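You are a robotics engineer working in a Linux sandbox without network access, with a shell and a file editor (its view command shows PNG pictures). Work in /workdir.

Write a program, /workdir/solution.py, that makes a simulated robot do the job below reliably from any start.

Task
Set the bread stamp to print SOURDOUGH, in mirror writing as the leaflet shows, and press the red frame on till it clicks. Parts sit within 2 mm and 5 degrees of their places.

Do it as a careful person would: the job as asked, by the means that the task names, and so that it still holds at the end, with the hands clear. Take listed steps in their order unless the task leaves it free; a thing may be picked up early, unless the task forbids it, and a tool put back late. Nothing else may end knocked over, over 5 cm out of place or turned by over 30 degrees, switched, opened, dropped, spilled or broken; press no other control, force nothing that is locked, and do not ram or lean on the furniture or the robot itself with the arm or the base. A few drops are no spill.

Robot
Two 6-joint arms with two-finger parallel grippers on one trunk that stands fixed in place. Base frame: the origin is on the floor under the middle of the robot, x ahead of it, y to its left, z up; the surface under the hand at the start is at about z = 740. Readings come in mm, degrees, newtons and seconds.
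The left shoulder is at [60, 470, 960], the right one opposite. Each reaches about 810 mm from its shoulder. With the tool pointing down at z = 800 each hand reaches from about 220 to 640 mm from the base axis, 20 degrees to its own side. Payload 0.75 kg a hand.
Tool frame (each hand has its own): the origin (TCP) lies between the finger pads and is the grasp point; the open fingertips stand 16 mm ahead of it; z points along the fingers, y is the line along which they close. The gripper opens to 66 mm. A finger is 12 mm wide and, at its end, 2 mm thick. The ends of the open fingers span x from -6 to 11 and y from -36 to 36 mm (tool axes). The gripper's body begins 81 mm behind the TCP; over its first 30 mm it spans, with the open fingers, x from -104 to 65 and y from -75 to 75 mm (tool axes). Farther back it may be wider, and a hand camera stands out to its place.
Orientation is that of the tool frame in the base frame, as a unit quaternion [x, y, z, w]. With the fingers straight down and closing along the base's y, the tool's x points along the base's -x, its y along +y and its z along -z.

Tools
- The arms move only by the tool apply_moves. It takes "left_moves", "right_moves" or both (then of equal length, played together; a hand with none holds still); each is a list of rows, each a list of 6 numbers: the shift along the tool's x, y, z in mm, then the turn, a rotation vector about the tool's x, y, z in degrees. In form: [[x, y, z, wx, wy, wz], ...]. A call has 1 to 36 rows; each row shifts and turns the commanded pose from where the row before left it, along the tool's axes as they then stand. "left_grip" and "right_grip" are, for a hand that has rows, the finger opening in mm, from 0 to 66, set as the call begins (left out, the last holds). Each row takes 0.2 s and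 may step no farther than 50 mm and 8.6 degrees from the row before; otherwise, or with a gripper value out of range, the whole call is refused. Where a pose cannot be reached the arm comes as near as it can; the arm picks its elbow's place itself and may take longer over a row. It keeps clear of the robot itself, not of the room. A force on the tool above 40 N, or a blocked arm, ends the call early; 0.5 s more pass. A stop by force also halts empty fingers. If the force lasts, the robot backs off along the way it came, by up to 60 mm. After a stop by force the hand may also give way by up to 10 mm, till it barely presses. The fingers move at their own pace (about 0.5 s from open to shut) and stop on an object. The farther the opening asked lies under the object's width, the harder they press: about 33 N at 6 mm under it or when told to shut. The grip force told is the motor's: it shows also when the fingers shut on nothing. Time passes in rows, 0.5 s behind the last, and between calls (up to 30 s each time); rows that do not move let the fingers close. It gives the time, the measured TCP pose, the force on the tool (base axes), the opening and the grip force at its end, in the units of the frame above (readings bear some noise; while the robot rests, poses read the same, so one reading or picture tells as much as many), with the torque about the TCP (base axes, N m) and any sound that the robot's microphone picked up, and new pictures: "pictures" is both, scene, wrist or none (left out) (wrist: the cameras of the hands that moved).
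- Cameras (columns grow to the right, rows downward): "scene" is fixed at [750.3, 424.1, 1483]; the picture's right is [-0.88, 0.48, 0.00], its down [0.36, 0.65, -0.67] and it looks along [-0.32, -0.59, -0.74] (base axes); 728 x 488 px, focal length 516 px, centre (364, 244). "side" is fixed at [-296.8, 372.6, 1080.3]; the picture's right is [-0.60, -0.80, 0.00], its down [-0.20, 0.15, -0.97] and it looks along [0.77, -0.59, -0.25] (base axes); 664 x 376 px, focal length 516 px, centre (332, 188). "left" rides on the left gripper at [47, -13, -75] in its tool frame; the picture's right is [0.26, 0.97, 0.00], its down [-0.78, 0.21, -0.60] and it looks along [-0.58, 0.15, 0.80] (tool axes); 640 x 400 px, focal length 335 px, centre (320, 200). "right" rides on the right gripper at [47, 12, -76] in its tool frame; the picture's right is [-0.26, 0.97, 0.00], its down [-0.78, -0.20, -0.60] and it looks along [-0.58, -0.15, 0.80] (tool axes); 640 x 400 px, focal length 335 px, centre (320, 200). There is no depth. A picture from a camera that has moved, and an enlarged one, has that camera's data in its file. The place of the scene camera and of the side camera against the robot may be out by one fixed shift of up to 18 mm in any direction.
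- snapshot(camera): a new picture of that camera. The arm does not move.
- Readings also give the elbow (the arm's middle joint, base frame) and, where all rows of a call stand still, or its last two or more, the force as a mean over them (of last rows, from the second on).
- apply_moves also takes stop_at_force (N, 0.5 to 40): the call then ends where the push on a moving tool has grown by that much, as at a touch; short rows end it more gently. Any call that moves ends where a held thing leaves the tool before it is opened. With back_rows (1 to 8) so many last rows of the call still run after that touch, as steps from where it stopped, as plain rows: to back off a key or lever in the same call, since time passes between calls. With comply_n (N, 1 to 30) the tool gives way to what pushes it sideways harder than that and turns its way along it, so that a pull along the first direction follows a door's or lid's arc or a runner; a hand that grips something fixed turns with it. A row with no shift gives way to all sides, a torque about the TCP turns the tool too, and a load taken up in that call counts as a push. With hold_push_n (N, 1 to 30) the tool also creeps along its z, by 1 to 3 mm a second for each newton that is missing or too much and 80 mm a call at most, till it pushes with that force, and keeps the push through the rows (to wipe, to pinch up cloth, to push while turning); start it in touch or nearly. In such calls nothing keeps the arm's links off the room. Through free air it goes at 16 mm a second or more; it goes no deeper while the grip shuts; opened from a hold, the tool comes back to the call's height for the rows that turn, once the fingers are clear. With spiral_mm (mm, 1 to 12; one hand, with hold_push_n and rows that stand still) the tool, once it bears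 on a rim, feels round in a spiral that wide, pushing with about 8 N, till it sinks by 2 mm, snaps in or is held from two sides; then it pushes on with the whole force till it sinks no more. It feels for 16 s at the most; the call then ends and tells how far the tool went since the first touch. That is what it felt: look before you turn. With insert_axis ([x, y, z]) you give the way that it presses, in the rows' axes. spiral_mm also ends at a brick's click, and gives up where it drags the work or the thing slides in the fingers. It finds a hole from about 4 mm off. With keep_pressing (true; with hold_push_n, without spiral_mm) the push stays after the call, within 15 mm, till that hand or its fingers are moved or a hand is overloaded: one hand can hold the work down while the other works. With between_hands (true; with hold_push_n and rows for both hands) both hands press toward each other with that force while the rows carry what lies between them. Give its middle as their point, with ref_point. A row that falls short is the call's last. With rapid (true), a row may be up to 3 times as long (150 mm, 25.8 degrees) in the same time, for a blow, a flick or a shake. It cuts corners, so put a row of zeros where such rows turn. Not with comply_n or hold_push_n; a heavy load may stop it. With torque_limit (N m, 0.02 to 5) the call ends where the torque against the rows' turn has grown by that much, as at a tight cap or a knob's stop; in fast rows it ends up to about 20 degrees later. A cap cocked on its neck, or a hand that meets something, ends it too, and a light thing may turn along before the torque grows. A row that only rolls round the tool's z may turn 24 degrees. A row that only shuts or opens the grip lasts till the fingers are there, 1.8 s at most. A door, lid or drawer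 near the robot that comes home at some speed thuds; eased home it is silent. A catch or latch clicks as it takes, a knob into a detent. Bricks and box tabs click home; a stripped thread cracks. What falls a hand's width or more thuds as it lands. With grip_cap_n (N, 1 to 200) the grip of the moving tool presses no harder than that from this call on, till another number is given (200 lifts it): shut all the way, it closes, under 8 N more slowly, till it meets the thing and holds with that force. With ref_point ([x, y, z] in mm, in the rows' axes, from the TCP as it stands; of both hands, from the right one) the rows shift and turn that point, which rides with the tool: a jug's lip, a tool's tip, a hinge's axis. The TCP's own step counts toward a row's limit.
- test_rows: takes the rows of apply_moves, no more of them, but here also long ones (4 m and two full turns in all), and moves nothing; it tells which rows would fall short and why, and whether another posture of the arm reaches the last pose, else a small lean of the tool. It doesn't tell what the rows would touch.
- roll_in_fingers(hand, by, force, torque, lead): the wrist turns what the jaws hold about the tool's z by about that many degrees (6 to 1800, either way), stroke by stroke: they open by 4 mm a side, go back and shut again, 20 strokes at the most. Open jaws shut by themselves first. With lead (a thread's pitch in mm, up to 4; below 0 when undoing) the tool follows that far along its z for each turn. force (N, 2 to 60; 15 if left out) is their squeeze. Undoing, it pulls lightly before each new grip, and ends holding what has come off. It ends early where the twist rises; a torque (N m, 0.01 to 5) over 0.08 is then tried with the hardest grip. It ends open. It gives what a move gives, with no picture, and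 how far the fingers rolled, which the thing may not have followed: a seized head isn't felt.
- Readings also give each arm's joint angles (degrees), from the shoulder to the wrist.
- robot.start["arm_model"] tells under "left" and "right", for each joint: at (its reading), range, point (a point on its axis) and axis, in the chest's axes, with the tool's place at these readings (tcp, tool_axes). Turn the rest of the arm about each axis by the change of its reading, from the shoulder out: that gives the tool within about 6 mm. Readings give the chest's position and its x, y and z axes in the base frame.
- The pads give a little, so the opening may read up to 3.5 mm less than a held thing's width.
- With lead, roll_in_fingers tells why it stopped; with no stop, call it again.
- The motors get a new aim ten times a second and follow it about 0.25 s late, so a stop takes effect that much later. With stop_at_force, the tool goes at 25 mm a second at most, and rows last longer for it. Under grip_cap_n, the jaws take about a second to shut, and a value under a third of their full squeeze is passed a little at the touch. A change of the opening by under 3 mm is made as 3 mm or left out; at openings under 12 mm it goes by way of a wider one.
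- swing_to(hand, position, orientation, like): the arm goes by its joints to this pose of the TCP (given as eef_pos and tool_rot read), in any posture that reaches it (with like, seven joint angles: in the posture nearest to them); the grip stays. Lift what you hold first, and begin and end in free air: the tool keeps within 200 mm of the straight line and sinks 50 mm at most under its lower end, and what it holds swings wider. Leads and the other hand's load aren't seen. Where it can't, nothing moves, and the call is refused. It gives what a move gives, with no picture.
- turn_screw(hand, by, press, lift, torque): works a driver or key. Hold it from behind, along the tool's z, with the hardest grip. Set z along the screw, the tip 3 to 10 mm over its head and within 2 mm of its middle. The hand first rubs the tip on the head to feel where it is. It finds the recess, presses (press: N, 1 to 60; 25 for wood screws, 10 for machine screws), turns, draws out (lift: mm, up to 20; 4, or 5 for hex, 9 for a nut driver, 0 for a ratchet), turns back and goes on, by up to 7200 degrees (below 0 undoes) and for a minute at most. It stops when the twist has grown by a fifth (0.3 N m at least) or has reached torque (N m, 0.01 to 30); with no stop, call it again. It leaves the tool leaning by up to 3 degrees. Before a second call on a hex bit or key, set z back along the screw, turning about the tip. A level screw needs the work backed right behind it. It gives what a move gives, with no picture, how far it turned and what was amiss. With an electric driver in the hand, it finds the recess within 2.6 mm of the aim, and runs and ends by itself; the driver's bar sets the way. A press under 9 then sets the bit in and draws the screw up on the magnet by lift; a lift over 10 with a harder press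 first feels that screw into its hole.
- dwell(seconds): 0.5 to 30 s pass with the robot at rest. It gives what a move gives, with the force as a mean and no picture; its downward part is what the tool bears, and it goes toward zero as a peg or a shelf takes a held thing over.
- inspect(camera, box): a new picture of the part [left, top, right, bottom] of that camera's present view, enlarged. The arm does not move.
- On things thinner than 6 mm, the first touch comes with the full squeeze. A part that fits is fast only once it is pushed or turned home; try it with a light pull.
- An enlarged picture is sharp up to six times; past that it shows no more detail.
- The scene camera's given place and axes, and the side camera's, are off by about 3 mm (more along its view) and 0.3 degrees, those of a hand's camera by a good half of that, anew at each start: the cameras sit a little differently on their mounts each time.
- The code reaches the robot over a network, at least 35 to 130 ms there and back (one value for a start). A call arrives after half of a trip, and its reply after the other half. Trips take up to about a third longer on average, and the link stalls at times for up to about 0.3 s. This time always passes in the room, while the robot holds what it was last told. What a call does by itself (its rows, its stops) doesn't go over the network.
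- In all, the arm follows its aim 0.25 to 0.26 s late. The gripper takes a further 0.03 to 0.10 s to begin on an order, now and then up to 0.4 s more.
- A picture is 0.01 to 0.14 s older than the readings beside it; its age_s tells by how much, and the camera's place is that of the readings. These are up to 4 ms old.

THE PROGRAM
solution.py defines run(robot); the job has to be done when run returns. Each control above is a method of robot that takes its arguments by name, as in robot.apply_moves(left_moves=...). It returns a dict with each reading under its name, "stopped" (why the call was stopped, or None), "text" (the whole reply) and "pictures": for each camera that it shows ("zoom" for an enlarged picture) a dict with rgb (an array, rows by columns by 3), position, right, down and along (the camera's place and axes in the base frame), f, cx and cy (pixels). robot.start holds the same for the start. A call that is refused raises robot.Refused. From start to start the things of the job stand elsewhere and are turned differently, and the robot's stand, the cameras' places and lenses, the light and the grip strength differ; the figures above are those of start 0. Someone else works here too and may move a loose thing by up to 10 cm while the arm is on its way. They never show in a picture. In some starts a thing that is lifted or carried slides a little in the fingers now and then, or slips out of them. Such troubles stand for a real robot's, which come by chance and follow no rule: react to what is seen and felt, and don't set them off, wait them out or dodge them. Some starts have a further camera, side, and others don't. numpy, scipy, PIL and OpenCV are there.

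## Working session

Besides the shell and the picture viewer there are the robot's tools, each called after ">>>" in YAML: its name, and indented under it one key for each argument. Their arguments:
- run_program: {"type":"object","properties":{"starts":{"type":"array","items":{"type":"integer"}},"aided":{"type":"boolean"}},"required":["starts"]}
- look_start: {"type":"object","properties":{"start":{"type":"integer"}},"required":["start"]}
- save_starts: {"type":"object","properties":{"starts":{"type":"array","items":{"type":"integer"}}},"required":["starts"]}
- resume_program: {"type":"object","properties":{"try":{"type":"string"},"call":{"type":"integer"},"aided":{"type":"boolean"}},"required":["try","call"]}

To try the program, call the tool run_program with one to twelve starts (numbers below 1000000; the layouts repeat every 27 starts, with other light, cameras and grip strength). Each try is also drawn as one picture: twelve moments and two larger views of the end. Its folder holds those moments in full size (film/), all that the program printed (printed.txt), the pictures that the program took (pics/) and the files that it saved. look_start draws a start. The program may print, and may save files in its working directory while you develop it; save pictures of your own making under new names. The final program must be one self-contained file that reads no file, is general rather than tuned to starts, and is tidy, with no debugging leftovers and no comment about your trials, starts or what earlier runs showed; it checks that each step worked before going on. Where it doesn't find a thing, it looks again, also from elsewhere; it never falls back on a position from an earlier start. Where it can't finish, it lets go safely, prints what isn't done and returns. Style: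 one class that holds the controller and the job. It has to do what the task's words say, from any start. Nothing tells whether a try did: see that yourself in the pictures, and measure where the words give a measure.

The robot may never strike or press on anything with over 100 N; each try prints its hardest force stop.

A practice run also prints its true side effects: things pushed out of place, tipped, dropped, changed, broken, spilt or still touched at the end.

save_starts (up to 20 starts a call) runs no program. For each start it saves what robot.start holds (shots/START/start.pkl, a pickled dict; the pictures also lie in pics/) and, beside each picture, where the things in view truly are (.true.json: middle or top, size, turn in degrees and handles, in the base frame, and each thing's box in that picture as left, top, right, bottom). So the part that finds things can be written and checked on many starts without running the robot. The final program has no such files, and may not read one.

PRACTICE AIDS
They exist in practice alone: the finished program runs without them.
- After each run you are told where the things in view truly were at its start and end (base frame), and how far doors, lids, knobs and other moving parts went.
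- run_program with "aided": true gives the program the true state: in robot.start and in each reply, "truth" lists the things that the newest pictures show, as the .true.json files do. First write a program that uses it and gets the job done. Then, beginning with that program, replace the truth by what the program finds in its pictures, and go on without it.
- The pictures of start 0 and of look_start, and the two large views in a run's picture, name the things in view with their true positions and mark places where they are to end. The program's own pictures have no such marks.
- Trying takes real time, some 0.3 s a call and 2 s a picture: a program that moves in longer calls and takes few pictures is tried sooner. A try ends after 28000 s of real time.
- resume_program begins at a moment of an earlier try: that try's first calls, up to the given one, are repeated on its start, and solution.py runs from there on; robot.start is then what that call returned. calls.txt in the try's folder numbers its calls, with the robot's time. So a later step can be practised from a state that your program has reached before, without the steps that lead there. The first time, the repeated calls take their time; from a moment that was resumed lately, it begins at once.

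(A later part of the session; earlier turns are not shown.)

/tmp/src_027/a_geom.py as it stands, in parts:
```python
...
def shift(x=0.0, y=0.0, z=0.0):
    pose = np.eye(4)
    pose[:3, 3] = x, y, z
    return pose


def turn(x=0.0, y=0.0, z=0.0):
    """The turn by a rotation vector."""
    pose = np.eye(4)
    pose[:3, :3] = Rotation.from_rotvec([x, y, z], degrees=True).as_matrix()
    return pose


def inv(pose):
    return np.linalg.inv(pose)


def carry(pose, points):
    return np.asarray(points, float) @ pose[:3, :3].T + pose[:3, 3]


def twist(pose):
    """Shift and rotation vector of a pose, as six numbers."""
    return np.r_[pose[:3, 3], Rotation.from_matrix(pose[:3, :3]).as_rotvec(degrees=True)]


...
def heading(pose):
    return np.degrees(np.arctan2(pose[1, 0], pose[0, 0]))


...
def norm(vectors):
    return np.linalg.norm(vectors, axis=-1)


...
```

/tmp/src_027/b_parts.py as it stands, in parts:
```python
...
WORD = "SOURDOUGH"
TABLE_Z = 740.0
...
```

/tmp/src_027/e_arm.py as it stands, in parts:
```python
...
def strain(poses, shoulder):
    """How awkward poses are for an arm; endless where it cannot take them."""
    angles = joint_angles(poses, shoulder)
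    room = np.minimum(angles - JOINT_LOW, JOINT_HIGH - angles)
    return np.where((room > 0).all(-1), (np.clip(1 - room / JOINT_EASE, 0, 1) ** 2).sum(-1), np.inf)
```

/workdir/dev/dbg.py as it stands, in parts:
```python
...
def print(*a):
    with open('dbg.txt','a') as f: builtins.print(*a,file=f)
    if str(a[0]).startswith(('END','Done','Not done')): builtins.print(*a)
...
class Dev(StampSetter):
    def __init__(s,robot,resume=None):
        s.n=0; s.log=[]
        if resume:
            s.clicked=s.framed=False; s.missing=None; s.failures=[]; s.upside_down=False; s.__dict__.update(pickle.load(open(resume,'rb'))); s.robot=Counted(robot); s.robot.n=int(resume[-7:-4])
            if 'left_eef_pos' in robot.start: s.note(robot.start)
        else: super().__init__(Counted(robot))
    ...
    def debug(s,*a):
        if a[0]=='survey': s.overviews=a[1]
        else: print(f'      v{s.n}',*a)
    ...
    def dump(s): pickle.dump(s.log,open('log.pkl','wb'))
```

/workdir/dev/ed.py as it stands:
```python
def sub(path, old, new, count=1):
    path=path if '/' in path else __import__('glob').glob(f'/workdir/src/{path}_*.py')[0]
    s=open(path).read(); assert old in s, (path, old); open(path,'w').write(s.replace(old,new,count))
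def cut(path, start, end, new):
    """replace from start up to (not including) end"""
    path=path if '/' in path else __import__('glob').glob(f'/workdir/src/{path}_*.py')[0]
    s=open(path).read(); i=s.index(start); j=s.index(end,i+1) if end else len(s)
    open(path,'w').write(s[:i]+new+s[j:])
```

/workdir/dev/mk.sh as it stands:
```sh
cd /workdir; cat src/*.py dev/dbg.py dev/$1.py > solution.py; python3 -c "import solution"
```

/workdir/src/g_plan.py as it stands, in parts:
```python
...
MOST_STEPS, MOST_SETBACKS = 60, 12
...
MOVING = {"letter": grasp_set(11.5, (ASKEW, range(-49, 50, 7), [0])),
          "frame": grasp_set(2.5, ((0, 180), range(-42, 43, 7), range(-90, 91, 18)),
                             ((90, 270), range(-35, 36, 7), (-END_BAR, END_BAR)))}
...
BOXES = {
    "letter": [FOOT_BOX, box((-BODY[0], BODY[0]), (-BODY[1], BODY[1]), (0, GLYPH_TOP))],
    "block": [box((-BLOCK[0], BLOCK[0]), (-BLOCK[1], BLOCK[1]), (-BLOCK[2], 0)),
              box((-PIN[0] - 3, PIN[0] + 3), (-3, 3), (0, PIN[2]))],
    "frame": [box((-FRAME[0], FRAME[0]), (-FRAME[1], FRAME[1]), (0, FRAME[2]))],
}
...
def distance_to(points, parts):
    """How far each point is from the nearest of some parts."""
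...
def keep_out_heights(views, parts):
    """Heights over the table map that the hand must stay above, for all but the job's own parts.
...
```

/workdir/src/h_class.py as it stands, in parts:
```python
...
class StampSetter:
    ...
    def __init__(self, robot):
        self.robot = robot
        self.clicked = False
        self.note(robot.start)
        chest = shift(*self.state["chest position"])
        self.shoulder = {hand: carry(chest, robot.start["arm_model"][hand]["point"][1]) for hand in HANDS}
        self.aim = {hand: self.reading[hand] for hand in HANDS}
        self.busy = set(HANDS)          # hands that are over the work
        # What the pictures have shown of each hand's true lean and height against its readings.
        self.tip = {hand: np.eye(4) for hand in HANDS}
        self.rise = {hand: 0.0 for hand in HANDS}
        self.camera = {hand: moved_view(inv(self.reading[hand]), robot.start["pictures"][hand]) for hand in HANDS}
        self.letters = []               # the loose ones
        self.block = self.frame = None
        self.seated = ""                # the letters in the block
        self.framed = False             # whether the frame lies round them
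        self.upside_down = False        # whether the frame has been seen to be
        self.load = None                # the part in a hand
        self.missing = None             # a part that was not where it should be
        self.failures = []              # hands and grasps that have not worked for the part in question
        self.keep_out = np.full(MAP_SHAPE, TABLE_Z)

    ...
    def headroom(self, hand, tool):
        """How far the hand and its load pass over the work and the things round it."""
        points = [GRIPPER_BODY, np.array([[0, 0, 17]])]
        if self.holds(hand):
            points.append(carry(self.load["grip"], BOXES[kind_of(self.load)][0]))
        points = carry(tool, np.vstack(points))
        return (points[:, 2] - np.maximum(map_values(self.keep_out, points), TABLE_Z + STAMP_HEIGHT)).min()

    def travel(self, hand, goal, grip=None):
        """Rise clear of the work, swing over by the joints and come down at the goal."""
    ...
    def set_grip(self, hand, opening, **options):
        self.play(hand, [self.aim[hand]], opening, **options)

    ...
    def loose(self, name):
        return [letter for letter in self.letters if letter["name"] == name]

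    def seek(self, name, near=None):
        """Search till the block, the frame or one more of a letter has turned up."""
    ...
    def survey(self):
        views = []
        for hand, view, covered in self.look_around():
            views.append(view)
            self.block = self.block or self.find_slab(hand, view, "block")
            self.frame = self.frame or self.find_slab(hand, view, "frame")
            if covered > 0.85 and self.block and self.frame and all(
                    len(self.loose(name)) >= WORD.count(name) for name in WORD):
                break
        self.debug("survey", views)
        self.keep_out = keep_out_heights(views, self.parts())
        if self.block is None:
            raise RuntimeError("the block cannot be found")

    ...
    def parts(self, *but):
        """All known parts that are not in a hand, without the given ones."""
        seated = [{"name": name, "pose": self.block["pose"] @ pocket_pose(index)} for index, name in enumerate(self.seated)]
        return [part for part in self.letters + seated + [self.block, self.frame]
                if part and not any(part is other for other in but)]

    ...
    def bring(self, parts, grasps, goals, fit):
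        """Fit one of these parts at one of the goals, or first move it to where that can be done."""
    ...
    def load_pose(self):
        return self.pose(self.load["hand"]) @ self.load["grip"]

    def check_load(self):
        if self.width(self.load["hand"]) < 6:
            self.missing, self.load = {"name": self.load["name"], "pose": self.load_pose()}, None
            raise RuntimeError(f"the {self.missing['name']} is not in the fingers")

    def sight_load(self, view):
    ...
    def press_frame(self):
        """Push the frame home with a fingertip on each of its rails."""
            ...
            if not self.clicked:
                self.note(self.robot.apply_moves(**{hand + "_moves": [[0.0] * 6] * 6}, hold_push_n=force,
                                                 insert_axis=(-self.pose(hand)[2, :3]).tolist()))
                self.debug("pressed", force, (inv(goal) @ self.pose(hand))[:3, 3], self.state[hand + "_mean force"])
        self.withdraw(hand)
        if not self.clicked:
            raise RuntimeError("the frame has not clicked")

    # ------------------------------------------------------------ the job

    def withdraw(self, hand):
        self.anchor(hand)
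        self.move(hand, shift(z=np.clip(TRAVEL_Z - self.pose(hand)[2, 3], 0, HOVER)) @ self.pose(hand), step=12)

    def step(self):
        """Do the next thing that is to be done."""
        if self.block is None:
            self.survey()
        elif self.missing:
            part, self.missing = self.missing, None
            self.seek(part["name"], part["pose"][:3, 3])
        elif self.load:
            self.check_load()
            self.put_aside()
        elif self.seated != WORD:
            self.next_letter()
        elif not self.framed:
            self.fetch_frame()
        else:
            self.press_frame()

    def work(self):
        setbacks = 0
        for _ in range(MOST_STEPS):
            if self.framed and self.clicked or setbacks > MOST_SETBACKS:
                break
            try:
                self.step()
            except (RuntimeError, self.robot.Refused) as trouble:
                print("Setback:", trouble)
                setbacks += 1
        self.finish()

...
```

```bash
cd /workdir && cat > /tmp/p3.py <<'EOF'
exec(open('/workdir/dev/ed.py').read())
sub('h','''        self.block = self.frame = None
''','''        self.spares = []                # the letters that the word does not need, as they first stood
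        self.unchecked = []             # those of them that a falling part may have hit
        self.block = self.frame = None
''')
sub('h','''        self.keep_out = keep_out_heights(views, self.parts())
''','''        self.keep_out = keep_out_heights(views, self.parts())
        self.spares = [dict(letter) for letter in self.letters if letter["name"] not in WORD]
''')
sub('h','''"pose": self.load_pose()}, None
''','''"pose": self.load_pose()}, None
            self.unchecked = list(self.spares)
''')
sub('h','''    # ------------------------------------------------------------ the job
''','''    def put_back(self):
        """Look at a spare letter, and take it back to its place if it has been knocked away."""
        spare = self.unchecked.pop()
        name, place = spare["name"], spare["pose"]
        self.letters = [letter for letter in self.letters if letter["name"] != name]
        self.seek(name, place[:3, 3])
        off = twist(inv(place) @ self.loose(name)[0]["pose"])
        self.debug("spare", name, off)
        if (norm(off[:2]) > 30 or abs(off[5]) > 18) and distance_to(place[:3, 3], [self.block]) > 25:
            self.unchecked.append(spare)
            self.bring(self.loose(name), MOVING["letter"], [place], self.put_down)

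    # ------------------------------------------------------------ the job
''')
sub('h','''        else:
            self.press_frame()
''','''        elif not self.clicked:
            self.press_frame()
        else:
            self.put_back()
''')
sub('h','if self.framed and self.clicked or setbacks > MOST_SETBACKS:','if self.framed and self.clicked and not self.unchecked or setbacks > MOST_SETBACKS:')
sub('/workdir/dev/dbg.py','s.upside_down=False; ','s.upside_down=False; s.spares=[]; s.unchecked=[]; ')
EOF
python3 /tmp/p3.py && cat > dev/drop.py <<'EOF'
class Dropper(Dev):
    """practice only: lets the frame fall on purpose"""
    drops=0; most=2; rng=None
    def insert(s,hand,goal):
        if s.load['name']=='frame' and s.drops<s.most:
            if s.rng is None: s.rng=np.random.default_rng(int(abs(s.state['t'])*10))
            r=s.rng; s.drops+=1; mode=r.choice(3,p=[.5,.3,.2]) if s.spares else 0
            for _ in range(300):
                if mode==0: p=shift(*r.uniform(-35,35,2))@shift(*s.block['pose'][:2,3],TABLE_Z+r.uniform(75,100))@turn(z=heading(goal)+r.uniform(-60,60))
                elif mode==1: p=shift(*r.uniform(-40,40,2))@shift(*s.spares[r.integers(len(s.spares))]['pose'][:2,3],TABLE_Z+r.uniform(75,100))@turn(z=r.uniform(0,360))
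                else: p=shift(r.uniform(350,520),r.uniform(-400,100),TABLE_Z+110)@turn(z=r.uniform(0,360))@turn(x=r.choice([-45,45]))
                p=p@turn(*r.uniform(-8,8,2)); t=p@inv(s.load['grip'])
                if strain(t,s.shoulder[hand])<.6 and carry(p,BOXES['frame'][0])[:,0].min()>270 and s.headroom(hand,t)>5: break
            s.travel(hand,t); print('DROP mode',mode,twist(p).round())
            s.set_grip(hand,62); s.set_grip(hand,0); raise RuntimeError('dropped on purpose')
        super().insert(hand,goal)
def run(robot):
    s=Dropper(robot)
    try: s.work()
    finally: s.dump(); print('END',s.seated,s.framed,s.clicked,s.state['t'])
EOF
sh dev/mk.sh drop
```

```text
(no output)
```

>>> run_program:
  starts: [59,60,61,62,63,64,65,66,67,68]

```text
start 59: the program ran to its end; ended at 852 s after 534 calls; force stops 0; side effects: none; picture: runs/029_start59/film.png
truly, at the start (base frame, mm): bread stamp block middle [318.0, -350.0, 758.0], turned -90.0 degrees; letter s block middle [646.0, 80.0, 753.0], turned 76.0 degrees; letter o block middle [432.0, -69.0, 753.0], turned 29.0 degrees; letter u block middle [461.0, -347.0, 753.0], turned -36.0 degrees; letter r block middle [423.0, 200.0, 753.0], turned -156.0 degrees; letter d block middle [425.0, -15.0, 753.0], turned -166.0 degrees; letter o block middle [573.0, 53.0, 753.0], turned 129.0 degrees; letter u block middle [301.0, 57.0, 753.0], turned -152.0 degrees; letter g block middle [434.0, -182.0, 753.0], turned 127.0 degrees; letter h block middle [509.0, -96.0, 753.0], turned 14.0 degrees; stamp frame middle [592.0, -120.0, 745.0], turned 86.0 degrees; letter e block middle [482.0, -285.0, 753.0], turned -98.0 degrees; letter y block middle [327.0, -105.0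, 753.0], turned -85.0 degrees; thermometer middle [362.0, 255.0, 748.0], turned -82.0 degrees; green mailer right inner wall middle [402.0, 353.0, 741.0], turned to 0.0 degrees (shut 90.0, open 0.0)
truly, at the end (base frame, mm): bread stamp block middle [330.0, -347.0, 758.0], turned -91.0 degrees; letter s block middle [328.0, -430.0, 774.0], turned -91.0 degrees; letter o block middle [328.0, -409.0, 774.0], turned -91.0 degrees; letter u block middle [329.0, -388.0, 774.0], turned -91.0 degrees; letter r block middle [329.0, -367.0, 774.0], turned -91.0 degrees; letter d block middle [330.0, -347.0, 774.0], turned -91.0 degrees; letter o block middle [330.0, -326.0, 774.0], turned -91.0 degrees; letter u block middle [331.0, -305.0, 774.0], turned -91.0 degrees; letter g block middle [331.0, -284.0, 774.0], turned -91.0 degrees; letter h block middle [332.0, -262.0, 774.0], turned -91.0 degrees; stamp frame middle [330.0, -347.0, 774.0], turned -91.0 degrees; green mailer right front ear middle [320.0, 426.0, 741.0], turned to -0.0 degrees (shut 90.0, open 0.0); green mailer right outer wall middle [402.0, 417.0, 741.0], turned to -0.0 degrees (shut 90.0, open 0.0); green mailer right wall top middle [402.0, 385.0, 741.0], turned to 0.0 degrees (shut 90.0, open 0.0); green mailer right inner wall middle [402.0, 353.0, 741.0], turned to 0.0 degrees (shut 90.0, open 0.0); green mailer front wall middle [319.0, 540.0, 741.0], turned to 0.0 degrees (shut 90.0, open 0.0)
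truly, parts that move: green mailer right inner wall turns from 90 (shut) to 0 (open) degrees: 0 at the start, 0 to 0 on the way, 0 at the end; green mailer right front ear turns from 90 (shut) to 0 (open) degrees: -0 at the start, -0 to -0 on the way, -0 at the end; green mailer right outer wall turns from 90 (shut) to 0 (open) degrees: -0 at the start, -0 to -0 on the way, -0 at the end; green mailer right wall top turns from 90 (shut) to 0 (open) degrees: 0 at the start, 0 to 0 on the way, 0 at the end; green mailer front wall turns from 90 (shut) to 0 (open) degrees: 0 at the start, 0 to 0 on the way, 0 at the end
Done: the stamp prints SOURDOUGH, and the frame has clicked home.
END SOURDOUGH True True 852.3

start 60: the program ran to its end; ended at 811 s after 511 calls; force stops 0; side effects: none; picture: runs/029_start60/film.png
truly, at the start (base frame, mm): bread stamp block middle [474.0, -91.0, 758.0], turned -89.0 degrees; letter s block middle [395.0, 174.0, 753.0], turned -93.0 degrees; letter o block middle [397.0, -63.0, 753.0], turned 172.0 degrees; letter u block middle [325.0, -398.0, 753.0], turned -113.0 degrees; letter r block middle [365.0, -168.0, 753.0], turned -177.0 degrees; letter d block middle [339.0, -57.0, 753.0], turned -40.0 degrees; letter o block middle [625.0, 84.0, 753.0], turned -179.0 degrees; letter u block middle [413.0, 61.0, 753.0], turned -51.0 degrees; letter g block middle [342.0, -235.0, 753.0], turned 38.0 degrees; letter h block middle [302.0, 175.0, 753.0], turned 58.0 degrees; stamp frame middle [586.0, -164.0, 745.0], turned 106.0 degrees; letter y block middle [327.0, -105.0, 753.0], turned -85.0 degrees; letter e block middle [482.0, -285.0, 753.0], turned -98.0 degrees; thermometer middle [362.0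, 255.0, 748.0], turned -82.0 degrees; green mailer right inner wall middle [402.0, 353.0, 741.0], turned to 0.0 degrees (shut 90.0, open 0.0); salt box middle [537.0, 330.0, 748.0], turned -98.0 degrees
truly, at the end (base frame, mm): bread stamp block middle [476.0, -89.0, 758.0], turned -90.0 degrees; letter s block middle [476.0, -173.0, 774.0], turned 89.0 degrees; letter o block middle [476.0, -152.0, 774.0], turned 90.0 degrees; letter u block middle [476.0, -131.0, 774.0], turned -90.0 degrees; letter r block middle [476.0, -110.0, 774.0], turned -90.0 degrees; letter d block middle [476.0, -89.0, 774.0], turned -90.0 degrees; letter o block middle [476.0, -68.0, 774.0], turned -90.0 degrees; letter u block middle [476.0, -47.0, 774.0], turned -90.0 degrees; letter g block middle [476.0, -26.0, 774.0], turned -90.0 degrees; letter h block middle [477.0, -5.0, 774.0], turned 90.0 degrees; stamp frame middle [476.0, -89.0, 774.0], turned -90.0 degrees; green mailer right front ear middle [320.0, 426.0, 741.0], turned to -0.0 degrees (shut 90.0, open 0.0); green mailer right outer wall middle [402.0, 417.0, 741.0], turned to -0.0 degrees (shut 90.0, open 0.0); green mailer right inner wall middle [402.0, 353.0, 741.0], turned to 0.0 degrees (shut 90.0, open 0.0); green mailer front wall middle [319.0, 540.0, 741.0], turned to 0.0 degrees (shut 90.0, open 0.0); green mailer middle [402.0, 540.0, 741.0], turned -90.0 degrees
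truly, parts that move: green mailer right inner wall turns from 90 (shut) to 0 (open) degrees: 0 at the start, 0 to 0 on the way, 0 at the end; green mailer right front ear turns from 90 (shut) to 0 (open) degrees: -0 at the start, -0 to -0 on the way, -0 at the end; green mailer right outer wall turns from 90 (shut) to 0 (open) degrees: -0 at the start, -0 to -0 on the way, -0 at the end; green mailer right wall top turns from 90 (shut) to 0 (open) degrees: 0 at the start, 0 to 0 on the way, 0 at the end; green mailer front wall turns from 90 (shut) to 0 (open) degrees: 0 at the start, 0 to 0 on the way, 0 at the end
Done: the stamp prints SOURDOUGH, and the frame has clicked home.
END SOURDOUGH True True 811.0

start 61: the program ran to its end; ended at 1476 s after 762 calls; force stops 0; side effects: bs e10 was pushed out of place; picture: runs/029_start61/film.png
truly, at the start (base frame, mm): bread stamp block middle [507.0, -188.0, 758.0], turned 166.0 degrees; letter s block middle [585.0, 9.0, 753.0], turned 92.0 degrees; letter o block middle [376.0, 44.0, 753.0], turned -79.0 degrees; letter u block middle [530.0, -291.0, 753.0], turned -103.0 degrees; letter r block middle [380.0, -81.0, 753.0], turned 97.0 degrees; letter d block middle [301.0, -240.0, 753.0], turned 124.0 degrees; letter o block middle [369.0, 144.0, 753.0], turned -139.0 degrees; letter u block middle [442.0, 5.0, 753.0], turned -100.0 degrees; letter g block middle [357.0, -254.0, 753.0], turned 35.0 degrees; letter h block middle [392.0, 3.0, 753.0], turned 0.0 degrees; stamp frame middle [518.0, 23.0, 745.0], turned 82.0 degrees; letter e block middle [482.0, -285.0, 753.0], turned -98.0 degrees; letter y block middle [327.0, -105.0, 753.0], turned -85.0 degrees; thermometer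 middle [362.0, 255.0, 748.0], turned -82.0 degrees; green mailer right inner wall middle [402.0, 353.0, 741.0], turned to 0.0 degrees (shut 90.0, open 0.0); salt box middle [537.0, 330.0, 748.0], turned -98.0 degrees
truly, at the end (base frame, mm): bread stamp block middle [506.0, -189.0, 758.0], turned 166.0 degrees; letter s block middle [587.0, -209.0, 774.0], turned -14.0 degrees; letter o block middle [567.0, -204.0, 774.0], turned 166.0 degrees; letter u block middle [546.0, -199.0, 774.0], turned -14.0 degrees; letter r block middle [526.0, -194.0, 774.0], turned -14.0 degrees; letter d block middle [506.0, -189.0, 774.0], turned -14.0 degrees; letter o block middle [486.0, -183.0, 774.0], turned 166.0 degrees; letter u block middle [465.0, -178.0, 774.0], turned -15.0 degrees; letter g block middle [445.0, -173.0, 774.0], turned -14.0 degrees; letter h block middle [425.0, -168.0, 774.0], turned -14.0 degrees; stamp frame middle [574.0, -491.0, 762.0], turned -173.0 degrees; green mailer right front ear middle [320.0, 426.0, 741.0], turned to -0.0 degrees (shut 90.0, open 0.0); green mailer right outer wall middle [402.0, 417.0, 741.0], turned to -0.0 degrees (shut 90.0, open 0.0); green mailer right wall top middle [402.0, 385.0, 741.0], turned to 0.0 degrees (shut 90.0, open 0.0); green mailer right inner wall middle [402.0, 353.0, 741.0], turned to 0.0 degrees (shut 90.0, open 0.0); green mailer front wall middle [319.0, 540.0, 741.0], turned to 0.0 degrees (shut 90.0, open 0.0)
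truly, parts that move: green mailer right inner wall turns from 90 (shut) to 0 (open) degrees: 0 at the start, 0 to 0 on the way, 0 at the end; green mailer right front ear turns from 90 (shut) to 0 (open) degrees: -0 at the start, -0 to -0 on the way, -0 at the end; green mailer right outer wall turns from 90 (shut) to 0 (open) degrees: -0 at the start, -0 to -0 on the way, -0 at the end; green mailer right wall top turns from 90 (shut) to 0 (open) degrees: 0 at the start, 0 to 0 on the way, 0 at the end; green mailer front wall turns from 90 (shut) to 0 (open) degrees: 0 at the start, 0 to 0 on the way, 0 at the end; green mailer right lid wing turns from 90 (shut) to 0 (open) degrees: 0 at the start, 0 to 0 on the way, 0 at the end; green mailer right back ear turns from 90 (shut) to 0 (open) degrees: 0 at the start, 0 to 0 on the way, 0 at the end
Not done: the letters are set, but the frame has not clicked home.
END SOURDOUGH False False 1476.3

start 62: the program ran to its end; ended at 764 s after 484 calls; force stops 0; side effects: none; picture: runs/029_start62/film.png
truly, at the start (base frame, mm): bread stamp block middle [428.0, 83.0, 758.0], turned 70.0 degrees; letter s block middle [292.0, 10.0, 753.0], turned 77.0 degrees; letter o block middle [583.0, 17.0, 753.0], turned -104.0 degrees; letter u block middle [549.0, -396.0, 753.0], turned -156.0 degrees; letter r block middle [584.0, 85.0, 753.0], turned -34.0 degrees; letter d block middle [406.0, -319.0, 753.0], turned -133.0 degrees; letter o block middle [306.0, 64.0, 753.0], turned -70.0 degrees; letter u block middle [369.0, -147.0, 753.0], turned 63.0 degrees; letter g block middle [415.0, -155.0, 753.0], turned -143.0 degrees; letter h block middle [353.0, -67.0, 753.0], turned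 -101.0 degrees; stamp frame middle [550.0, -191.0, 745.0], turned 86.0 degrees; thermometer middle [362.0, 255.0, 748.0], turned -82.0 degrees; letter y block middle [327.0, -105.0, 753.0], turned -85.0 degrees; green mailer right inner wall middle [401.0, 354.0, 741.0], turned to 0.0 degrees (shut 90.0, open 0.0); letter e block middle [482.0, -285.0, 753.0], turned -98.0 degrees; green mailer right wall top middle [401.0, 385.0, 741.0], turned to 0.0 degrees (shut 90.0, open 0.0)
truly, at the end (base frame, mm): bread stamp block middle [434.0, 82.0, 758.0], turned 67.0 degrees; letter s block middle [401.0, 5.0, 774.0], turned 67.0 degrees; letter o block middle [442.0, 101.0, 774.0], turned 67.0 degrees; letter u block middle [417.0, 44.0, 774.0], turned -113.0 degrees; letter r block middle [426.0, 63.0, 774.0], turned -113.0 degrees; letter d block middle [434.0, 82.0, 774.0], turned -113.0 degrees; letter o block middle [409.0, 25.0, 774.0], turned -113.0 degrees; letter u block middle [451.0, 121.0, 774.0], turned -113.0 degrees; letter g block middle [459.0, 140.0, 774.0], turned -113.0 degrees; letter h block middle [467.0, 160.0, 774.0], turned 67.0 degrees; stamp frame middle [434.0, 82.0, 774.0], turned 67.0 degrees; green mailer right front ear middle [320.0, 427.0, 741.0], turned to -0.0 degrees (shut 90.0, open 0.0); green mailer right outer wall middle [401.0, 418.0, 741.0], turned to -0.0 degrees (shut 90.0, open 0.0); green mailer right inner wall middle [401.0, 354.0, 741.0], turned to 0.0 degrees (shut 90.0, open 0.0); green mailer front wall middle [319.0, 540.0, 741.0], turned to 0.0 degrees (shut 90.0, open 0.0); green mailer middle [401.0, 540.0, 741.0], turned -90.0 degrees
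truly, parts that move: green mailer right inner wall turns from 90 (shut) to 0 (open) degrees: 0 at the start, 0 to 0 on the way, 0 at the end; green mailer right wall top turns from 90 (shut) to 0 (open) degrees: 0 at the start, 0 to 0 on the way, 0 at the end; green mailer right front ear turns from 90 (shut) to 0 (open) degrees: -0 at the start, -0 to -0 on the way, -0 at the end; green mailer right outer wall turns from 90 (shut) to 0 (open) degrees: -0 at the start, -0 to -0 on the way, -0 at the end; green mailer front wall turns from 90 (shut) to 0 (open) degrees: 0 at the start, 0 to 0 on the way, 0 at the end; green mailer right lid wing turns from 90 (shut) to 0 (open) degrees: 0 at the start, 0 to 0 on the way, 0 at the end
Done: the stamp prints SOURDOUGH, and the frame has clicked home.
END SOURDOUGH True True 763.6

start 63: the program ran to its end; ended at 1337 s after 778 calls; force stops 0; side effects: none; picture: runs/029_start63/film.png
truly, at the start (base frame, mm): bread stamp block middle [467.0, -93.0, 758.0], turned -85.0 degrees; letter s block middle [399.0, -41.0, 753.0], turned 122.0 degrees; letter o block middle [366.0, 14.0, 753.0], turned -123.0 degrees; letter u block middle [325.0, -333.0, 753.0], turned 54.0 degrees; letter r block middle [386.0, -185.0, 753.0], turned 76.0 degrees; letter d block middle [378.0, -93.0, 753.0], turned -115.0 degrees; letter o block middle [497.0, 166.0, 753.0], turned 85.0 degrees; letter u block middle [572.0, 101.0, 753.0], turned -36.0 degrees; letter g block middle [374.0, -415.0, 753.0], turned 134.0 degrees; letter h block middle [294.0, -272.0, 753.0], turned -151.0 degrees; stamp frame middle [593.0, -232.0, 745.0], turned -90.0 degrees; letter y block middle [327.0, -105.0,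 753.0], turned -85.0 degrees; letter e block middle [482.0, -285.0, 753.0], turned -98.0 degrees; thermometer middle [362.0, 255.0, 748.0], turned -82.0 degrees; green mailer right inner wall middle [401.0, 354.0, 741.0], turned to 0.0 degrees (shut 90.0, open 0.0)
truly, at the end (base frame, mm): bread stamp block middle [521.0, -22.0, 758.0], turned -89.0 degrees; letter s block middle [522.0, -106.0, 774.0], turned -89.0 degrees; letter o block middle [522.0, -85.0, 774.0], turned -89.0 degrees; letter u block middle [522.0, -65.0, 776.0], turned -89.0 degrees; letter r block middle [523.0, -44.0, 779.0], turned -91.0 degrees; letter d block middle [521.0, -21.0, 775.0], turned -89.0 degrees; letter o block middle [521.0, -1.0, 774.0], turned 91.0 degrees; letter u block middle [521.0, 20.0, 774.0], turned -89.0 degrees; letter g block middle [520.0, 41.0, 774.0], turned -89.0 degrees; letter h block middle [519.0, 62.0, 774.0], turned 91.0 degrees; stamp frame middle [420.0, -36.0, 745.0], turned 95.0 degrees; green mailer right front ear middle [320.0, 427.0, 741.0], turned to -0.0 degrees (shut 90.0, open 0.0); green mailer right outer wall middle [401.0, 418.0, 741.0], turned to -0.0 degrees (shut 90.0, open 0.0); green mailer right wall top middle [401.0, 385.0, 741.0], turned to 0.0 degrees (shut 90.0, open 0.0); green mailer right inner wall middle [401.0, 354.0, 741.0], turned to 0.0 degrees (shut 90.0, open 0.0); green mailer front wall middle [319.0, 540.0, 741.0], turned to 0.0 degrees (shut 90.0, open 0.0)
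truly, parts that move: green mailer right inner wall turns from 90 (shut) to 0 (open) degrees: 0 at the start, 0 to 0 on the way, 0 at the end; green mailer right front ear turns from 90 (shut) to 0 (open) degrees: -0 at the start, -0 to -0 on the way, -0 at the end; green mailer right outer wall turns from 90 (shut) to 0 (open) degrees: -0 at the start, -0 to -0 on the way, -0 at the end; green mailer right wall top turns from 90 (shut) to 0 (open) degrees: 0 at the start, 0 to 0 on the way, 0 at the end; green mailer front wall turns from 90 (shut) to 0 (open) degrees: 0 at the start, 0 to 0 on the way, 0 at the end; green mailer right back ear turns from 90 (shut) to 0 (open) degrees: 0 at the start, 0 to 0 on the way, 0 at the end
Not done: the letters are set, but the frame has not clicked home.
END SOURDOUGH False False 1336.7

start 64: the program ran to its end; ended at 669 s after 454 calls; force stops 0; side effects: none; picture: runs/029_start64/film.png
truly, at the start (base frame, mm): bread stamp block middle [496.0, -100.0, 758.0], turned -100.0 degrees; letter s block middle [381.0, -94.0, 753.0], turned -176.0 degrees; letter o block middle [405.0, -155.0, 753.0], turned 117.0 degrees; letter u block middle [465.0, -389.0, 753.0], turned -89.0 degrees; letter r block middle [437.0, -329.0, 753.0], turned -14.0 degrees; letter d block middle [383.0, -222.0, 753.0], turned 77.0 degrees; letter o block middle [351.0, -7.0, 753.0], turned -131.0 degrees; letter u block middle [480.0, 81.0, 753.0], turned -77.0 degrees; letter g block middle [298.0, -293.0, 753.0], turned -122.0 degrees; letter h block middle [334.0, -55.0, 753.0], turned -35.0 degrees; stamp frame middle [594.0, -148.0, 745.0], turned -90.0 degrees; thermometer middle [362.0, 205.0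, 748.0], turned -82.0 degrees; letter e block middle [482.0, -335.0, 753.0], turned -98.0 degrees; letter y block middle [327.0, -155.0, 753.0], turned -85.0 degrees; green mailer right inner wall middle [402.0, 303.0, 741.0], turned to 0.0 degrees (shut 90.0, open 0.0); green mailer right wall top middle [402.0, 335.0, 741.0], turned to 0.0 degrees (shut 90.0, open 0.0)
truly, at the end (base frame, mm): bread stamp block middle [495.0, -102.0, 758.0], turned -100.0 degrees; letter s block middle [480.0, -184.0, 774.0], turned 80.0 degrees; letter o block middle [484.0, -164.0, 774.0], turned -100.0 degrees; letter u block middle [488.0, -143.0, 774.0], turned -100.0 degrees; letter r block middle [491.0, -122.0, 774.0], turned -100.0 degrees; letter d block middle [495.0, -102.0, 774.0], turned -100.0 degrees; letter o block middle [499.0, -81.0, 774.0], turned -100.0 degrees; letter u block middle [503.0, -60.0, 774.0], turned -100.0 degrees; letter g block middle [506.0, -40.0, 774.0], turned -100.0 degrees; letter h block middle [510.0, -20.0, 774.0], turned -100.0 degrees; stamp frame middle [495.0, -102.0, 774.0], turned 80.0 degrees; green mailer right front ear middle [320.0, 376.0, 741.0], turned to -0.0 degrees (shut 90.0, open 0.0); green mailer front wall middle [319.0, 490.0, 741.0], turned to 0.0 degrees (shut 90.0, open 0.0); green mailer right outer wall middle [402.0, 367.0, 741.0], turned to -0.0 degrees (shut 90.0, open 0.0); green mailer middle [402.0, 490.0, 741.0], turned -90.0 degrees; green mailer right wall top middle [402.0, 335.0, 741.0], turned to 0.0 degrees (shut 90.0, open 0.0)
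truly, parts that move: green mailer right inner wall turns from 90 (shut) to 0 (open) degrees: 0 at the start, 0 to 0 on the way, 0 at the end; green mailer right wall top turns from 90 (shut) to 0 (open) degrees: 0 at the start, 0 to 0 on the way, 0 at the end; green mailer right front ear turns from 90 (shut) to 0 (open) degrees: -0 at the start, -0 to -0 on the way, -0 at the end; green mailer front wall turns from 90 (shut) to 0 (open) degrees: 0 at the start, 0 to 0 on the way, 0 at the end; green mailer right outer wall turns from 90 (shut) to 0 (open) degrees: -0 at the start, -0 to -0 on the way, -0 at the end
Done: the stamp prints SOURDOUGH, and the frame has clicked home.
END SOURDOUGH True True 669.4

start 65: the program ran to its end; ended at 777 s after 474 calls; force stops 0; side effects: none; picture: runs/029_start65/film.png
truly, at the start (base frame, mm): bread stamp block middle [442.0, -238.0, 758.0], turned -103.0 degrees; letter s block middle [446.0, 74.0, 753.0], turned -16.0 degrees; letter o block middle [475.0, -62.0, 753.0], turned 34.0 degrees; letter u block middle [369.0, -52.0, 753.0], turned -140.0 degrees; letter r block middle [405.0, 70.0, 753.0], turned 154.0 degrees; letter d block middle [332.0, -333.0, 753.0], turned 25.0 degrees; letter o block middle [645.0, -93.0, 753.0], turned 35.0 degrees; letter u block middle [608.0, -45.0, 753.0], turned 13.0 degrees; letter g block middle [290.0, -342.0, 753.0], turned -180.0 degrees; letter h block middle [284.0, -117.0, 753.0], turned -16.0 degrees; stamp frame middle [568.0, -247.0, 745.0], turned 97.0 degrees; thermometer middle [362.0, 155.0, 748.0], turned -82.0 degrees; letter y block middle [327.0, -205.0, 753.0], turned -85.0 degrees; green mailer right inner wall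 middle [402.0, 253.0, 741.0], turned to 0.0 degrees (shut 90.0, open 0.0); green mailer right wall top middle [402.0, 285.0, 741.0], turned to 0.0 degrees (shut 90.0, open 0.0); salt box middle [537.0, 230.0, 748.0], turned -98.0 degrees
truly, at the end (base frame, mm): bread stamp block middle [446.0, -233.0, 758.0], turned -103.0 degrees; letter s block middle [428.0, -315.0, 774.0], turned 77.0 degrees; letter o block middle [433.0, -295.0, 774.0], turned -103.0 degrees; letter u block middle [437.0, -274.0, 774.0], turned -103.0 degrees; letter r block middle [442.0, -254.0, 774.0], turned -103.0 degrees; letter d block middle [446.0, -233.0, 774.0], turned -103.0 degrees; letter o block middle [451.0, -212.0, 774.0], turned -103.0 degrees; letter u block middle [456.0, -193.0, 774.0], turned -103.0 degrees; letter g block middle [460.0, -172.0, 774.0], turned -103.0 degrees; letter h block middle [465.0, -151.0, 774.0], turned 77.0 degrees; stamp frame middle [446.0, -233.0, 774.0], turned -103.0 degrees; green mailer front wall middle [319.0, 440.0, 741.0], turned to 0.0 degrees (shut 90.0, open 0.0); green mailer middle [402.0, 440.0, 741.0], turned -90.0 degrees; green mailer right front ear middle [320.0, 326.0, 741.0], turned to -0.0 degrees (shut 90.0, open 0.0); green mailer left front ear middle [320.0, 554.0, 741.0], turned to -0.0 degrees (shut 90.0, open 0.0); green mailer right outer wall middle [402.0, 317.0, 741.0], turned to -0.0 degrees (shut 90.0, open 0.0)
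truly, parts that move: green mailer right inner wall turns from 90 (shut) to 0 (open) degrees: 0 at the start, 0 to 0 on the way, 0 at the end; green mailer right wall top turns from 90 (shut) to 0 (open) degrees: 0 at the start, 0 to 0 on the way, 0 at the end; green mailer front wall turns from 90 (shut) to 0 (open) degrees: 0 at the start, 0 to 0 on the way, 0 at the end; green mailer right front ear turns from 90 (shut) to 0 (open) degrees: -0 at the start, -0 to -0 on the way, -0 at the end; green mailer left front ear turns from 90 (shut) to 0 (open) degrees: -0 at the start, -0 to -0 on the way, -0 at the end; green mailer right outer wall turns from 90 (shut) to 0 (open) degrees: -0 at the start, -0 to -0 on the way, -0 at the end
Done: the stamp prints SOURDOUGH, and the frame has clicked home.
END SOURDOUGH True True 776.8

start 66: the program ran to its end; ended at 1731 s after 910 calls; force stops 1, the hardest at 40 N; side effects: none; picture: runs/029_start66/film.png
truly, at the start (base frame, mm): bread stamp block middle [466.0, -85.0, 758.0], turned -84.0 degrees; letter s block middle [451.0, 145.0, 753.0], turned 44.0 degrees; letter o block middle [291.0, 99.0, 753.0], turned -76.0 degrees; letter u block middle [378.0, -84.0, 753.0], turned -121.0 degrees; letter r block middle [406.0, 74.0, 753.0], turned 134.0 degrees; letter d block middle [395.0, 151.0, 753.0], turned 22.0 degrees; letter o block middle [366.0, -38.0, 753.0], turned 128.0 degrees; letter u block middle [340.0, -196.0, 753.0], turned 9.0 degrees; letter g block middle [460.0, -415.0, 753.0], turned 44.0 degrees; letter h block middle [384.0, -167.0, 753.0], turned -15.0 degrees; stamp frame middle [602.0, -160.0, 745.0], turned -84.0 degrees; letter y block middle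 [327.0, -105.0, 753.0], turned -85.0 degrees; thermometer middle [362.0, 255.0, 748.0], turned -82.0 degrees; letter e block middle [482.0, -285.0, 753.0], turned -98.0 degrees; green mailer right inner wall middle [402.0, 353.0, 741.0], turned to 0.0 degrees (shut 90.0, open 0.0); green mailer right wall top middle [402.0, 385.0, 741.0], turned to 0.0 degrees (shut 90.0, open 0.0)
truly, at the end (base frame, mm): bread stamp block middle [464.0, -86.0, 758.0], turned -85.0 degrees; letter s block middle [472.0, -170.0, 774.0], turned -85.0 degrees; letter o block middle [462.0, -65.0, 774.0], turned -85.0 degrees; letter u block middle [468.0, -128.0, 774.0], turned -85.0 degrees; letter r block middle [466.0, -107.0, 774.0], turned -85.0 degrees; letter d block middle [464.0, -86.0, 774.0], turned -85.0 degrees; letter o block middle [470.0, -149.0, 774.0], turned -85.0 degrees; letter u block middle [460.0, -44.0, 774.0], turned -85.0 degrees; letter g block middle [458.0, -24.0, 774.0], turned -85.0 degrees; letter h block middle [456.0, -3.0, 774.0], turned -85.0 degrees; stamp frame middle [372.0, 128.0, 762.0], turned 35.0 degrees; green mailer right front ear middle [320.0, 426.0, 741.0], turned to -0.0 degrees (shut 90.0, open 0.0); green mailer right outer wall middle [402.0, 417.0, 741.0], turned to -0.0 degrees (shut 90.0, open 0.0); green mailer right wall top middle [402.0, 385.0, 741.0], turned to 0.0 degrees (shut 90.0, open 0.0); green mailer right inner wall middle [402.0, 353.0, 741.0], turned to 0.0 degrees (shut 90.0, open 0.0); green mailer front wall middle [319.0, 540.0, 741.0], turned to 0.0 degrees (shut 90.0, open 0.0)
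truly, parts that move: green mailer right inner wall turns from 90 (shut) to 0 (open) degrees: 0 at the start, 0 to 0 on the way, 0 at the end; green mailer right wall top turns from 90 (shut) to 0 (open) degrees: 0 at the start, 0 to 0 on the way, 0 at the end; green mailer right front ear turns from 90 (shut) to 0 (open) degrees: -0 at the start, -0 to -0 on the way, -0 at the end; green mailer right outer wall turns from 90 (shut) to 0 (open) degrees: -0 at the start, -0 to -0 on the way, -0 at the end; green mailer front wall turns from 90 (shut) to 0 (open) degrees: 0 at the start, 0 to 0 on the way, 0 at the end; green mailer right back ear turns from 90 (shut) to 0 (open) degrees: 0 at the start, 0 to 0 on the way, 0 at the end
Not done: the letters are set, but the frame has not clicked home.
END SOURDOUGH False False 1731.0

start 67: the program ran to its end; ended at 657 s after 440 calls; force stops 0; side effects: none; picture: runs/029_start67/film.png
truly, at the start (base frame, mm): bread stamp block middle [464.0, -111.0, 758.0], turned -90.0 degrees; letter s block middle [289.0, 61.0, 753.0], turned -66.0 degrees; letter o block middle [584.0, -327.0, 753.0], turned -119.0 degrees; letter u block middle [315.0, -293.0, 753.0], turned -130.0 degrees; letter r block middle [550.0, -102.0, 753.0], turned 82.0 degrees; letter d block middle [540.0, -179.0, 753.0], turned -57.0 degrees; letter o block middle [538.0, 54.0, 753.0], turned -52.0 degrees; letter u block middle [376.0, 52.0, 753.0], turned -146.0 degrees; letter g block middle [319.0, -48.0, 753.0], turned 71.0 degrees; letter h block middle [350.0, 187.0, 753.0], turned -26.0 degrees; stamp frame middle [442.0, 192.0, 745.0], turned 91.0 degrees; letter y block middle [327.0, -105.0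, 753.0], turned -85.0 degrees; thermometer middle [362.0, 255.0, 748.0], turned -82.0 degrees; letter e block middle [482.0, -285.0, 753.0], turned -98.0 degrees; green mailer right inner wall middle [401.0, 354.0, 741.0], turned to 0.0 degrees (shut 90.0, open 0.0); green mailer right wall top middle [401.0, 385.0, 741.0], turned to 0.0 degrees (shut 90.0, open 0.0)
truly, at the end (base frame, mm): bread stamp block middle [468.0, -109.0, 758.0], turned -92.0 degrees; letter s block middle [465.0, -193.0, 774.0], turned 88.0 degrees; letter o block middle [466.0, -171.0, 774.0], turned 88.0 degrees; letter u block middle [466.0, -151.0, 774.0], turned -92.0 degrees; letter r block middle [467.0, -130.0, 774.0], turned -92.0 degrees; letter d block middle [468.0, -109.0, 774.0], turned -92.0 degrees; letter o block middle [468.0, -88.0, 774.0], turned 88.0 degrees; letter u block middle [469.0, -67.0, 774.0], turned -92.0 degrees; letter g block middle [470.0, -46.0, 774.0], turned -92.0 degrees; letter h block middle [470.0, -25.0, 774.0], turned 88.0 degrees; stamp frame middle [468.0, -109.0, 774.0], turned 88.0 degrees; green mailer right front ear middle [320.0, 427.0, 741.0], turned to -0.0 degrees (shut 90.0, open 0.0); green mailer right outer wall middle [401.0, 418.0, 741.0], turned to -0.0 degrees (shut 90.0, open 0.0); green mailer right wall top middle [401.0, 385.0, 741.0], turned to 0.0 degrees (shut 90.0, open 0.0); green mailer right inner wall middle [401.0, 354.0, 741.0], turned to 0.0 degrees (shut 90.0, open 0.0); green mailer front wall middle [319.0, 540.0, 741.0], turned to 0.0 degrees (shut 90.0, open 0.0)
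truly, parts that move: green mailer right inner wall turns from 90 (shut) to 0 (open) degrees: 0 at the start, 0 to 0 on the way, 0 at the end; green mailer right wall top turns from 90 (shut) to 0 (open) degrees: 0 at the start, 0 to 0 on the way, 0 at the end; green mailer right front ear turns from 90 (shut) to 0 (open) degrees: -0 at the start, -0 to -0 on the way, -0 at the end; green mailer right outer wall turns from 90 (shut) to 0 (open) degrees: -0 at the start, -0 to -0 on the way, -0 at the end; green mailer front wall turns from 90 (shut) to 0 (open) degrees: 0 at the start, 0 to 0 on the way, 0 at the end
Done: the stamp prints SOURDOUGH, and the frame has clicked home.
END SOURDOUGH True True 657.0

start 68: the program ran to its end; ended at 684 s after 444 calls; force stops 0; side effects: none; picture: runs/029_start68/film.png
truly, at the start (base frame, mm): bread stamp block middle [467.0, -214.0, 758.0], turned -83.0 degrees; letter s block middle [308.0, -155.0, 753.0], turned -153.0 degrees; letter o block middle [346.0, -253.0, 753.0], turned -32.0 degrees; letter u block middle [398.0, -437.0, 753.0], turned 34.0 degrees; letter r block middle [441.0, 62.0, 753.0], turned 2.0 degrees; letter d block middle [489.0, -534.0, 753.0], turned -156.0 degrees; letter o block middle [510.0, 39.0, 753.0], turned -79.0 degrees; letter u block middle [287.0, -341.0, 753.0], turned 113.0 degrees; letter g block middle [374.0, -160.0, 753.0], turned -23.0 degrees; letter h block middle [333.0, -69.0, 753.0], turned -62.0 degrees; stamp frame middle [559.0, -116.0, 745.0], turned -93.0 degrees; letter y block middle [327.0, -205.0, 753.0], turned -85.0 degrees; thermometer middle [362.0, 155.0, 748.0], turned -82.0 degrees; letter e block middle [482.0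, -385.0, 753.0], turned -98.0 degrees; green mailer right inner wall middle [401.0, 254.0, 741.0], turned to 0.0 degrees (shut 90.0, open 0.0); green mailer right wall top middle [401.0, 285.0, 741.0], turned to 0.0 degrees (shut 90.0, open 0.0)
truly, at the end (base frame, mm): bread stamp block middle [471.0, -212.0, 758.0], turned -84.0 degrees; letter s block middle [480.0, -296.0, 774.0], turned 96.0 degrees; letter o block middle [478.0, -275.0, 774.0], turned 96.0 degrees; letter u block middle [476.0, -254.0, 774.0], turned -84.0 degrees; letter r block middle [473.0, -233.0, 774.0], turned -84.0 degrees; letter d block middle [471.0, -212.0, 774.0], turned -84.0 degrees; letter o block middle [469.0, -192.0, 774.0], turned 96.0 degrees; letter u block middle [466.0, -171.0, 774.0], turned -84.0 degrees; letter g block middle [464.0, -150.0, 774.0], turned -84.0 degrees; letter h block middle [462.0, -129.0, 774.0], turned 96.0 degrees; stamp frame middle [471.0, -212.0, 774.0], turned -84.0 degrees; green mailer front wall middle [319.0, 440.0, 741.0], turned to 0.0 degrees (shut 90.0, open 0.0); green mailer middle [401.0, 440.0, 741.0], turned -90.0 degrees; green mailer right front ear middle [320.0, 327.0, 741.0], turned to -0.0 degrees (shut 90.0, open 0.0); green mailer left front ear middle [320.0, 554.0, 741.0], turned to -0.0 degrees (shut 90.0, open 0.0); green mailer right outer wall middle [401.0, 318.0, 741.0], turned to -0.0 degrees (shut 90.0, open 0.0)
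truly, parts that move: green mailer right inner wall turns from 90 (shut) to 0 (open) degrees: 0 at the start, 0 to 0 on the way, 0 at the end; green mailer right wall top turns from 90 (shut) to 0 (open) degrees: 0 at the start, 0 to 0 on the way, 0 at the end; green mailer front wall turns from 90 (shut) to 0 (open) degrees: 0 at the start, 0 to 0 on the way, 0 at the end; green mailer right front ear turns from 90 (shut) to 0 (open) degrees: -0 at the start, -0 to -0 on the way, -0 at the end; green mailer right outer wall turns from 90 (shut) to 0 (open) degrees: -0 at the start, -0 to -0 on the way, -0 at the end; green mailer left front ear turns from 90 (shut) to 0 (open) degrees: -0 at the start, -0 to -0 on the way, -0 at the end; green mailer right back ear turns from 90 (shut) to 0 (open) degrees: 0 at the start, 0 to 0 on the way, 0 at the end; green mailer right lid wing turns from 90 (shut) to 0 (open) degrees: 0 at the start, 0 to 0 on the way, 0 at the end
Done: the stamp prints SOURDOUGH, and the frame has clicked home.
END SOURDOUGH True True 684.1
```

```bash
cd /workdir && cat > dev/late.sh <<'EOF'
# late.sh <run glob> : the log from the first take of the frame on
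for d in /workdir/runs/$1; do echo "== $(basename $d)"; awk '/TAKE .* frame/{p=1} p||/Setback/' $d/dbg.txt | grep -v -E "^   t=|v[0-9]+ block |off \[|frame in hand|load moved|pitch|touch|pressed|wiggle" | sed -E 's/ +/ /g; s/ q \[.*//; s/ checkpoint ([0-9]+) step/#\1/; s/([0-9])\.[0-9]+/\1/g; s/Setback: /!/' | tr '\n' ' ' | sed 's/#/\n#/g' | cut -c1-170 | uniq -f1; echo; done
EOF
sh dev/late.sh '029_start6[136]'; grep -h " hole " runs/029*/dbg.txt | awk '{print $2,$3,$4}' | sort -k2 -n | tr '\n' ';'
```

```text
== 029_start61
!the fingers did not close well on the S !the S has been turned TAKE right frame [514. 15.] -99 spin 180 tilt -25 x 20  width 43  hole 0 0 8 DROP mode 0 [ 472. -206. 829.
#386 !the frame is not in the fingers 
#386  v148 fallen [ 456 -253 736 -2 -1 -11] [-34 -71 -33 -1 -1 2] 
#391 TAKE right frame [ 456. -253.] -12 spin -0 tilt -0 x -15  width 42  hole 0 0 8 !the frame is upside down 
#401 
#409 TAKE right frame [ 372. -304.] -60 spin 90 tilt 38 x 104  width 18 
#428 !the frame cannot be found 
#483  v182 fallen [ 576 -520 752 -0 -30 -172] [ 150 -293 -17 2 -27 -158] TAKE right frame [ 577. -521.] -176 spin 180 tilt -0 x 0 !the frame is not where it was 
#497 !the frame cannot be found 
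#617  v234 fallen [ 582 -524 749 7 -68 165] [ 162 -297 -20 -15 62 -153] TAKE right frame [ 583. -525.] -179 spin -90 tilt 35 x 104 !the frame has been turned 
#634 TAKE right frame [ 584. -477.] -173 spin 180 tilt -10 x -13 !the frame is not where it was 
#637 !the frame cannot be found 
#698 !the frame cannot be found Not done: the letters are set, but the frame has not clicked home. END SOURDOUGH False False 1476 

== 029_start63
!the block is not where it was !the block cannot be made out !the block cannot be made out !the O would not go into its place !the block cannot be made out TAKE right fra
#569 !the frame is not in the fingers 
#569  v222 fallen [378 -47 740 1 0 -74] [ 24 -138 -29 0 1 19] 
#574 TAKE right frame [378. -47.] -75 spin 180 tilt -25 x 5  width 42  hole 0 0 8 !the frame is upside down 
#584 
#592 TAKE left frame [396. -64.] -90 spin -90 tilt 38 x -104  width 18 
#613  v231 fallen [563 158 741 5 -1 -31] [-179 48 -28 4 2 58] 
#616 TAKE left frame [564. 159.] -31 spin -0 tilt -7 x -19  width 42 
#632 TAKE right frame [396. 80.] 60 spin -0 tilt -25 x -20  width 42  hole 0 0 8 DROP mode 0 [551. 3. 825. 2. -7. 81.] !dropped on purpose 
#648 !the frame is not in the fingers 
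#648  v240 fallen [ 625 -6 727 3 -4 -101] [-25 99 -42 4 -0 -7] 
#652 TAKE right frame [625. -7.] -101 spin -0 tilt 35 x 96  width 42 
#670 TAKE right frame [420. 32.] -90 spin 180 tilt -25 x 20  width 42  hole 0 0 8 !the frame is upside down 
#681 
#689 TAKE right frame [420. 8.] -90 spin -90 tilt 38 x 104  width 18 
#709  v253 fallen [ 419 -488 743 -1 -0 -151] False 
#713 TAKE right frame [ 420. -488.] -152 spin -0 tilt -25 x -20  width 43  hole 0 0 8 !the block is not where it was 
#733 
#749 TAKE right frame [ 324. -424.] -90 spin 180 tilt -25 x 20  width 42  hole 0 0 8 !the block cannot be made out Not done: the letters are set, but the frame has not cl

== 029_start66
TAKE right frame [ 601. -174.] -87 spin 180 tilt -25 x 20  width 43  hole 0 0 8 DROP mode 1 [ 488. -305. 821. -4. 5. -12.] !dropped on purpose 
#376 !the frame is not in the fingers 
#376  v137 fallen [ 485 -366 751 -3 -2 -17] [279 -6 -18 -0 -4 71 ] 
#381 TAKE right frame [ 486. -367.] -18 spin -0 tilt -5 x -1  width 43  hole 0 0 8 !the frame is upside down 
#392 
#400 TAKE right frame [ 492. -376.] 0 spin 90 tilt 38 x -104  width 18 HEARD 419 [] stopped in row 18 (right hand): the force on the tool passed its limit at 40 N (the re
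#419 !the frame cannot be found 
#479  v174 fallen [ 378 140 736 7 -16 -149] [-231 -72 -33 13 -4 -62] TAKE left frame [378. 140.] -150 spin 180 tilt 7 x -1 !the frame is not where it was 
#493 !the frame cannot be found 
#551  v221 fallen [ 380 127 760 9 -31 -143] False TAKE left frame [380. 128.] -146 spin -0 tilt -14 x -21 !the frame is not where it was 
#614 !the frame cannot be found 
#673  v266 fallen [ 373 166 813 13 5 -143] [-249 -71 43 4 10 -58 ] TAKE left frame [374. 167.] -145 spin -0 tilt -0 x -0 !the frame is not where it was 
#731 !the frame cannot be found 
#789  v310 fallen [ 371 165 810 12 6 -143] [-248 -71 40 3 10 -59] TAKE right frame [372. 165.] -145 spin 180 tilt -25 x 20 !the frame is not where it was 
#849 !the frame cannot be found Not done: the letters are set, but the frame has not clicked home. END SOURDOUGH False False 1731 

0.96 0.1 8;0.97 0.1 8;0.92 0.11 8;0.91 0.12 8;0.9 0.19 8;0.92 0.22 8;0.96 0.83 8;0.97 0.84 8;0.95 0.85 8;0.94 0.86 8;0.96 0.86 8;0.97 0.86 8;0.97 0.86 8;0.91 0.87 8;0.94 0.87 8;0.94 0.87 8;0.95 0.87 8;0.96 0.87 8;0.92 0.88 8;0.95 0.88 8;0.97 0.88 8;0.92 0.89 8;0.94 0.89 8;0.94 0.9 8;0.95 0.9 8;0.94 0.91 8;0.94 0.91 8;0.97 0.91 8;0.94 0.92 8;0.96 0.92 8;0.93 0.93 8;0.96 0.93 8;0.96 0.95 8;
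```

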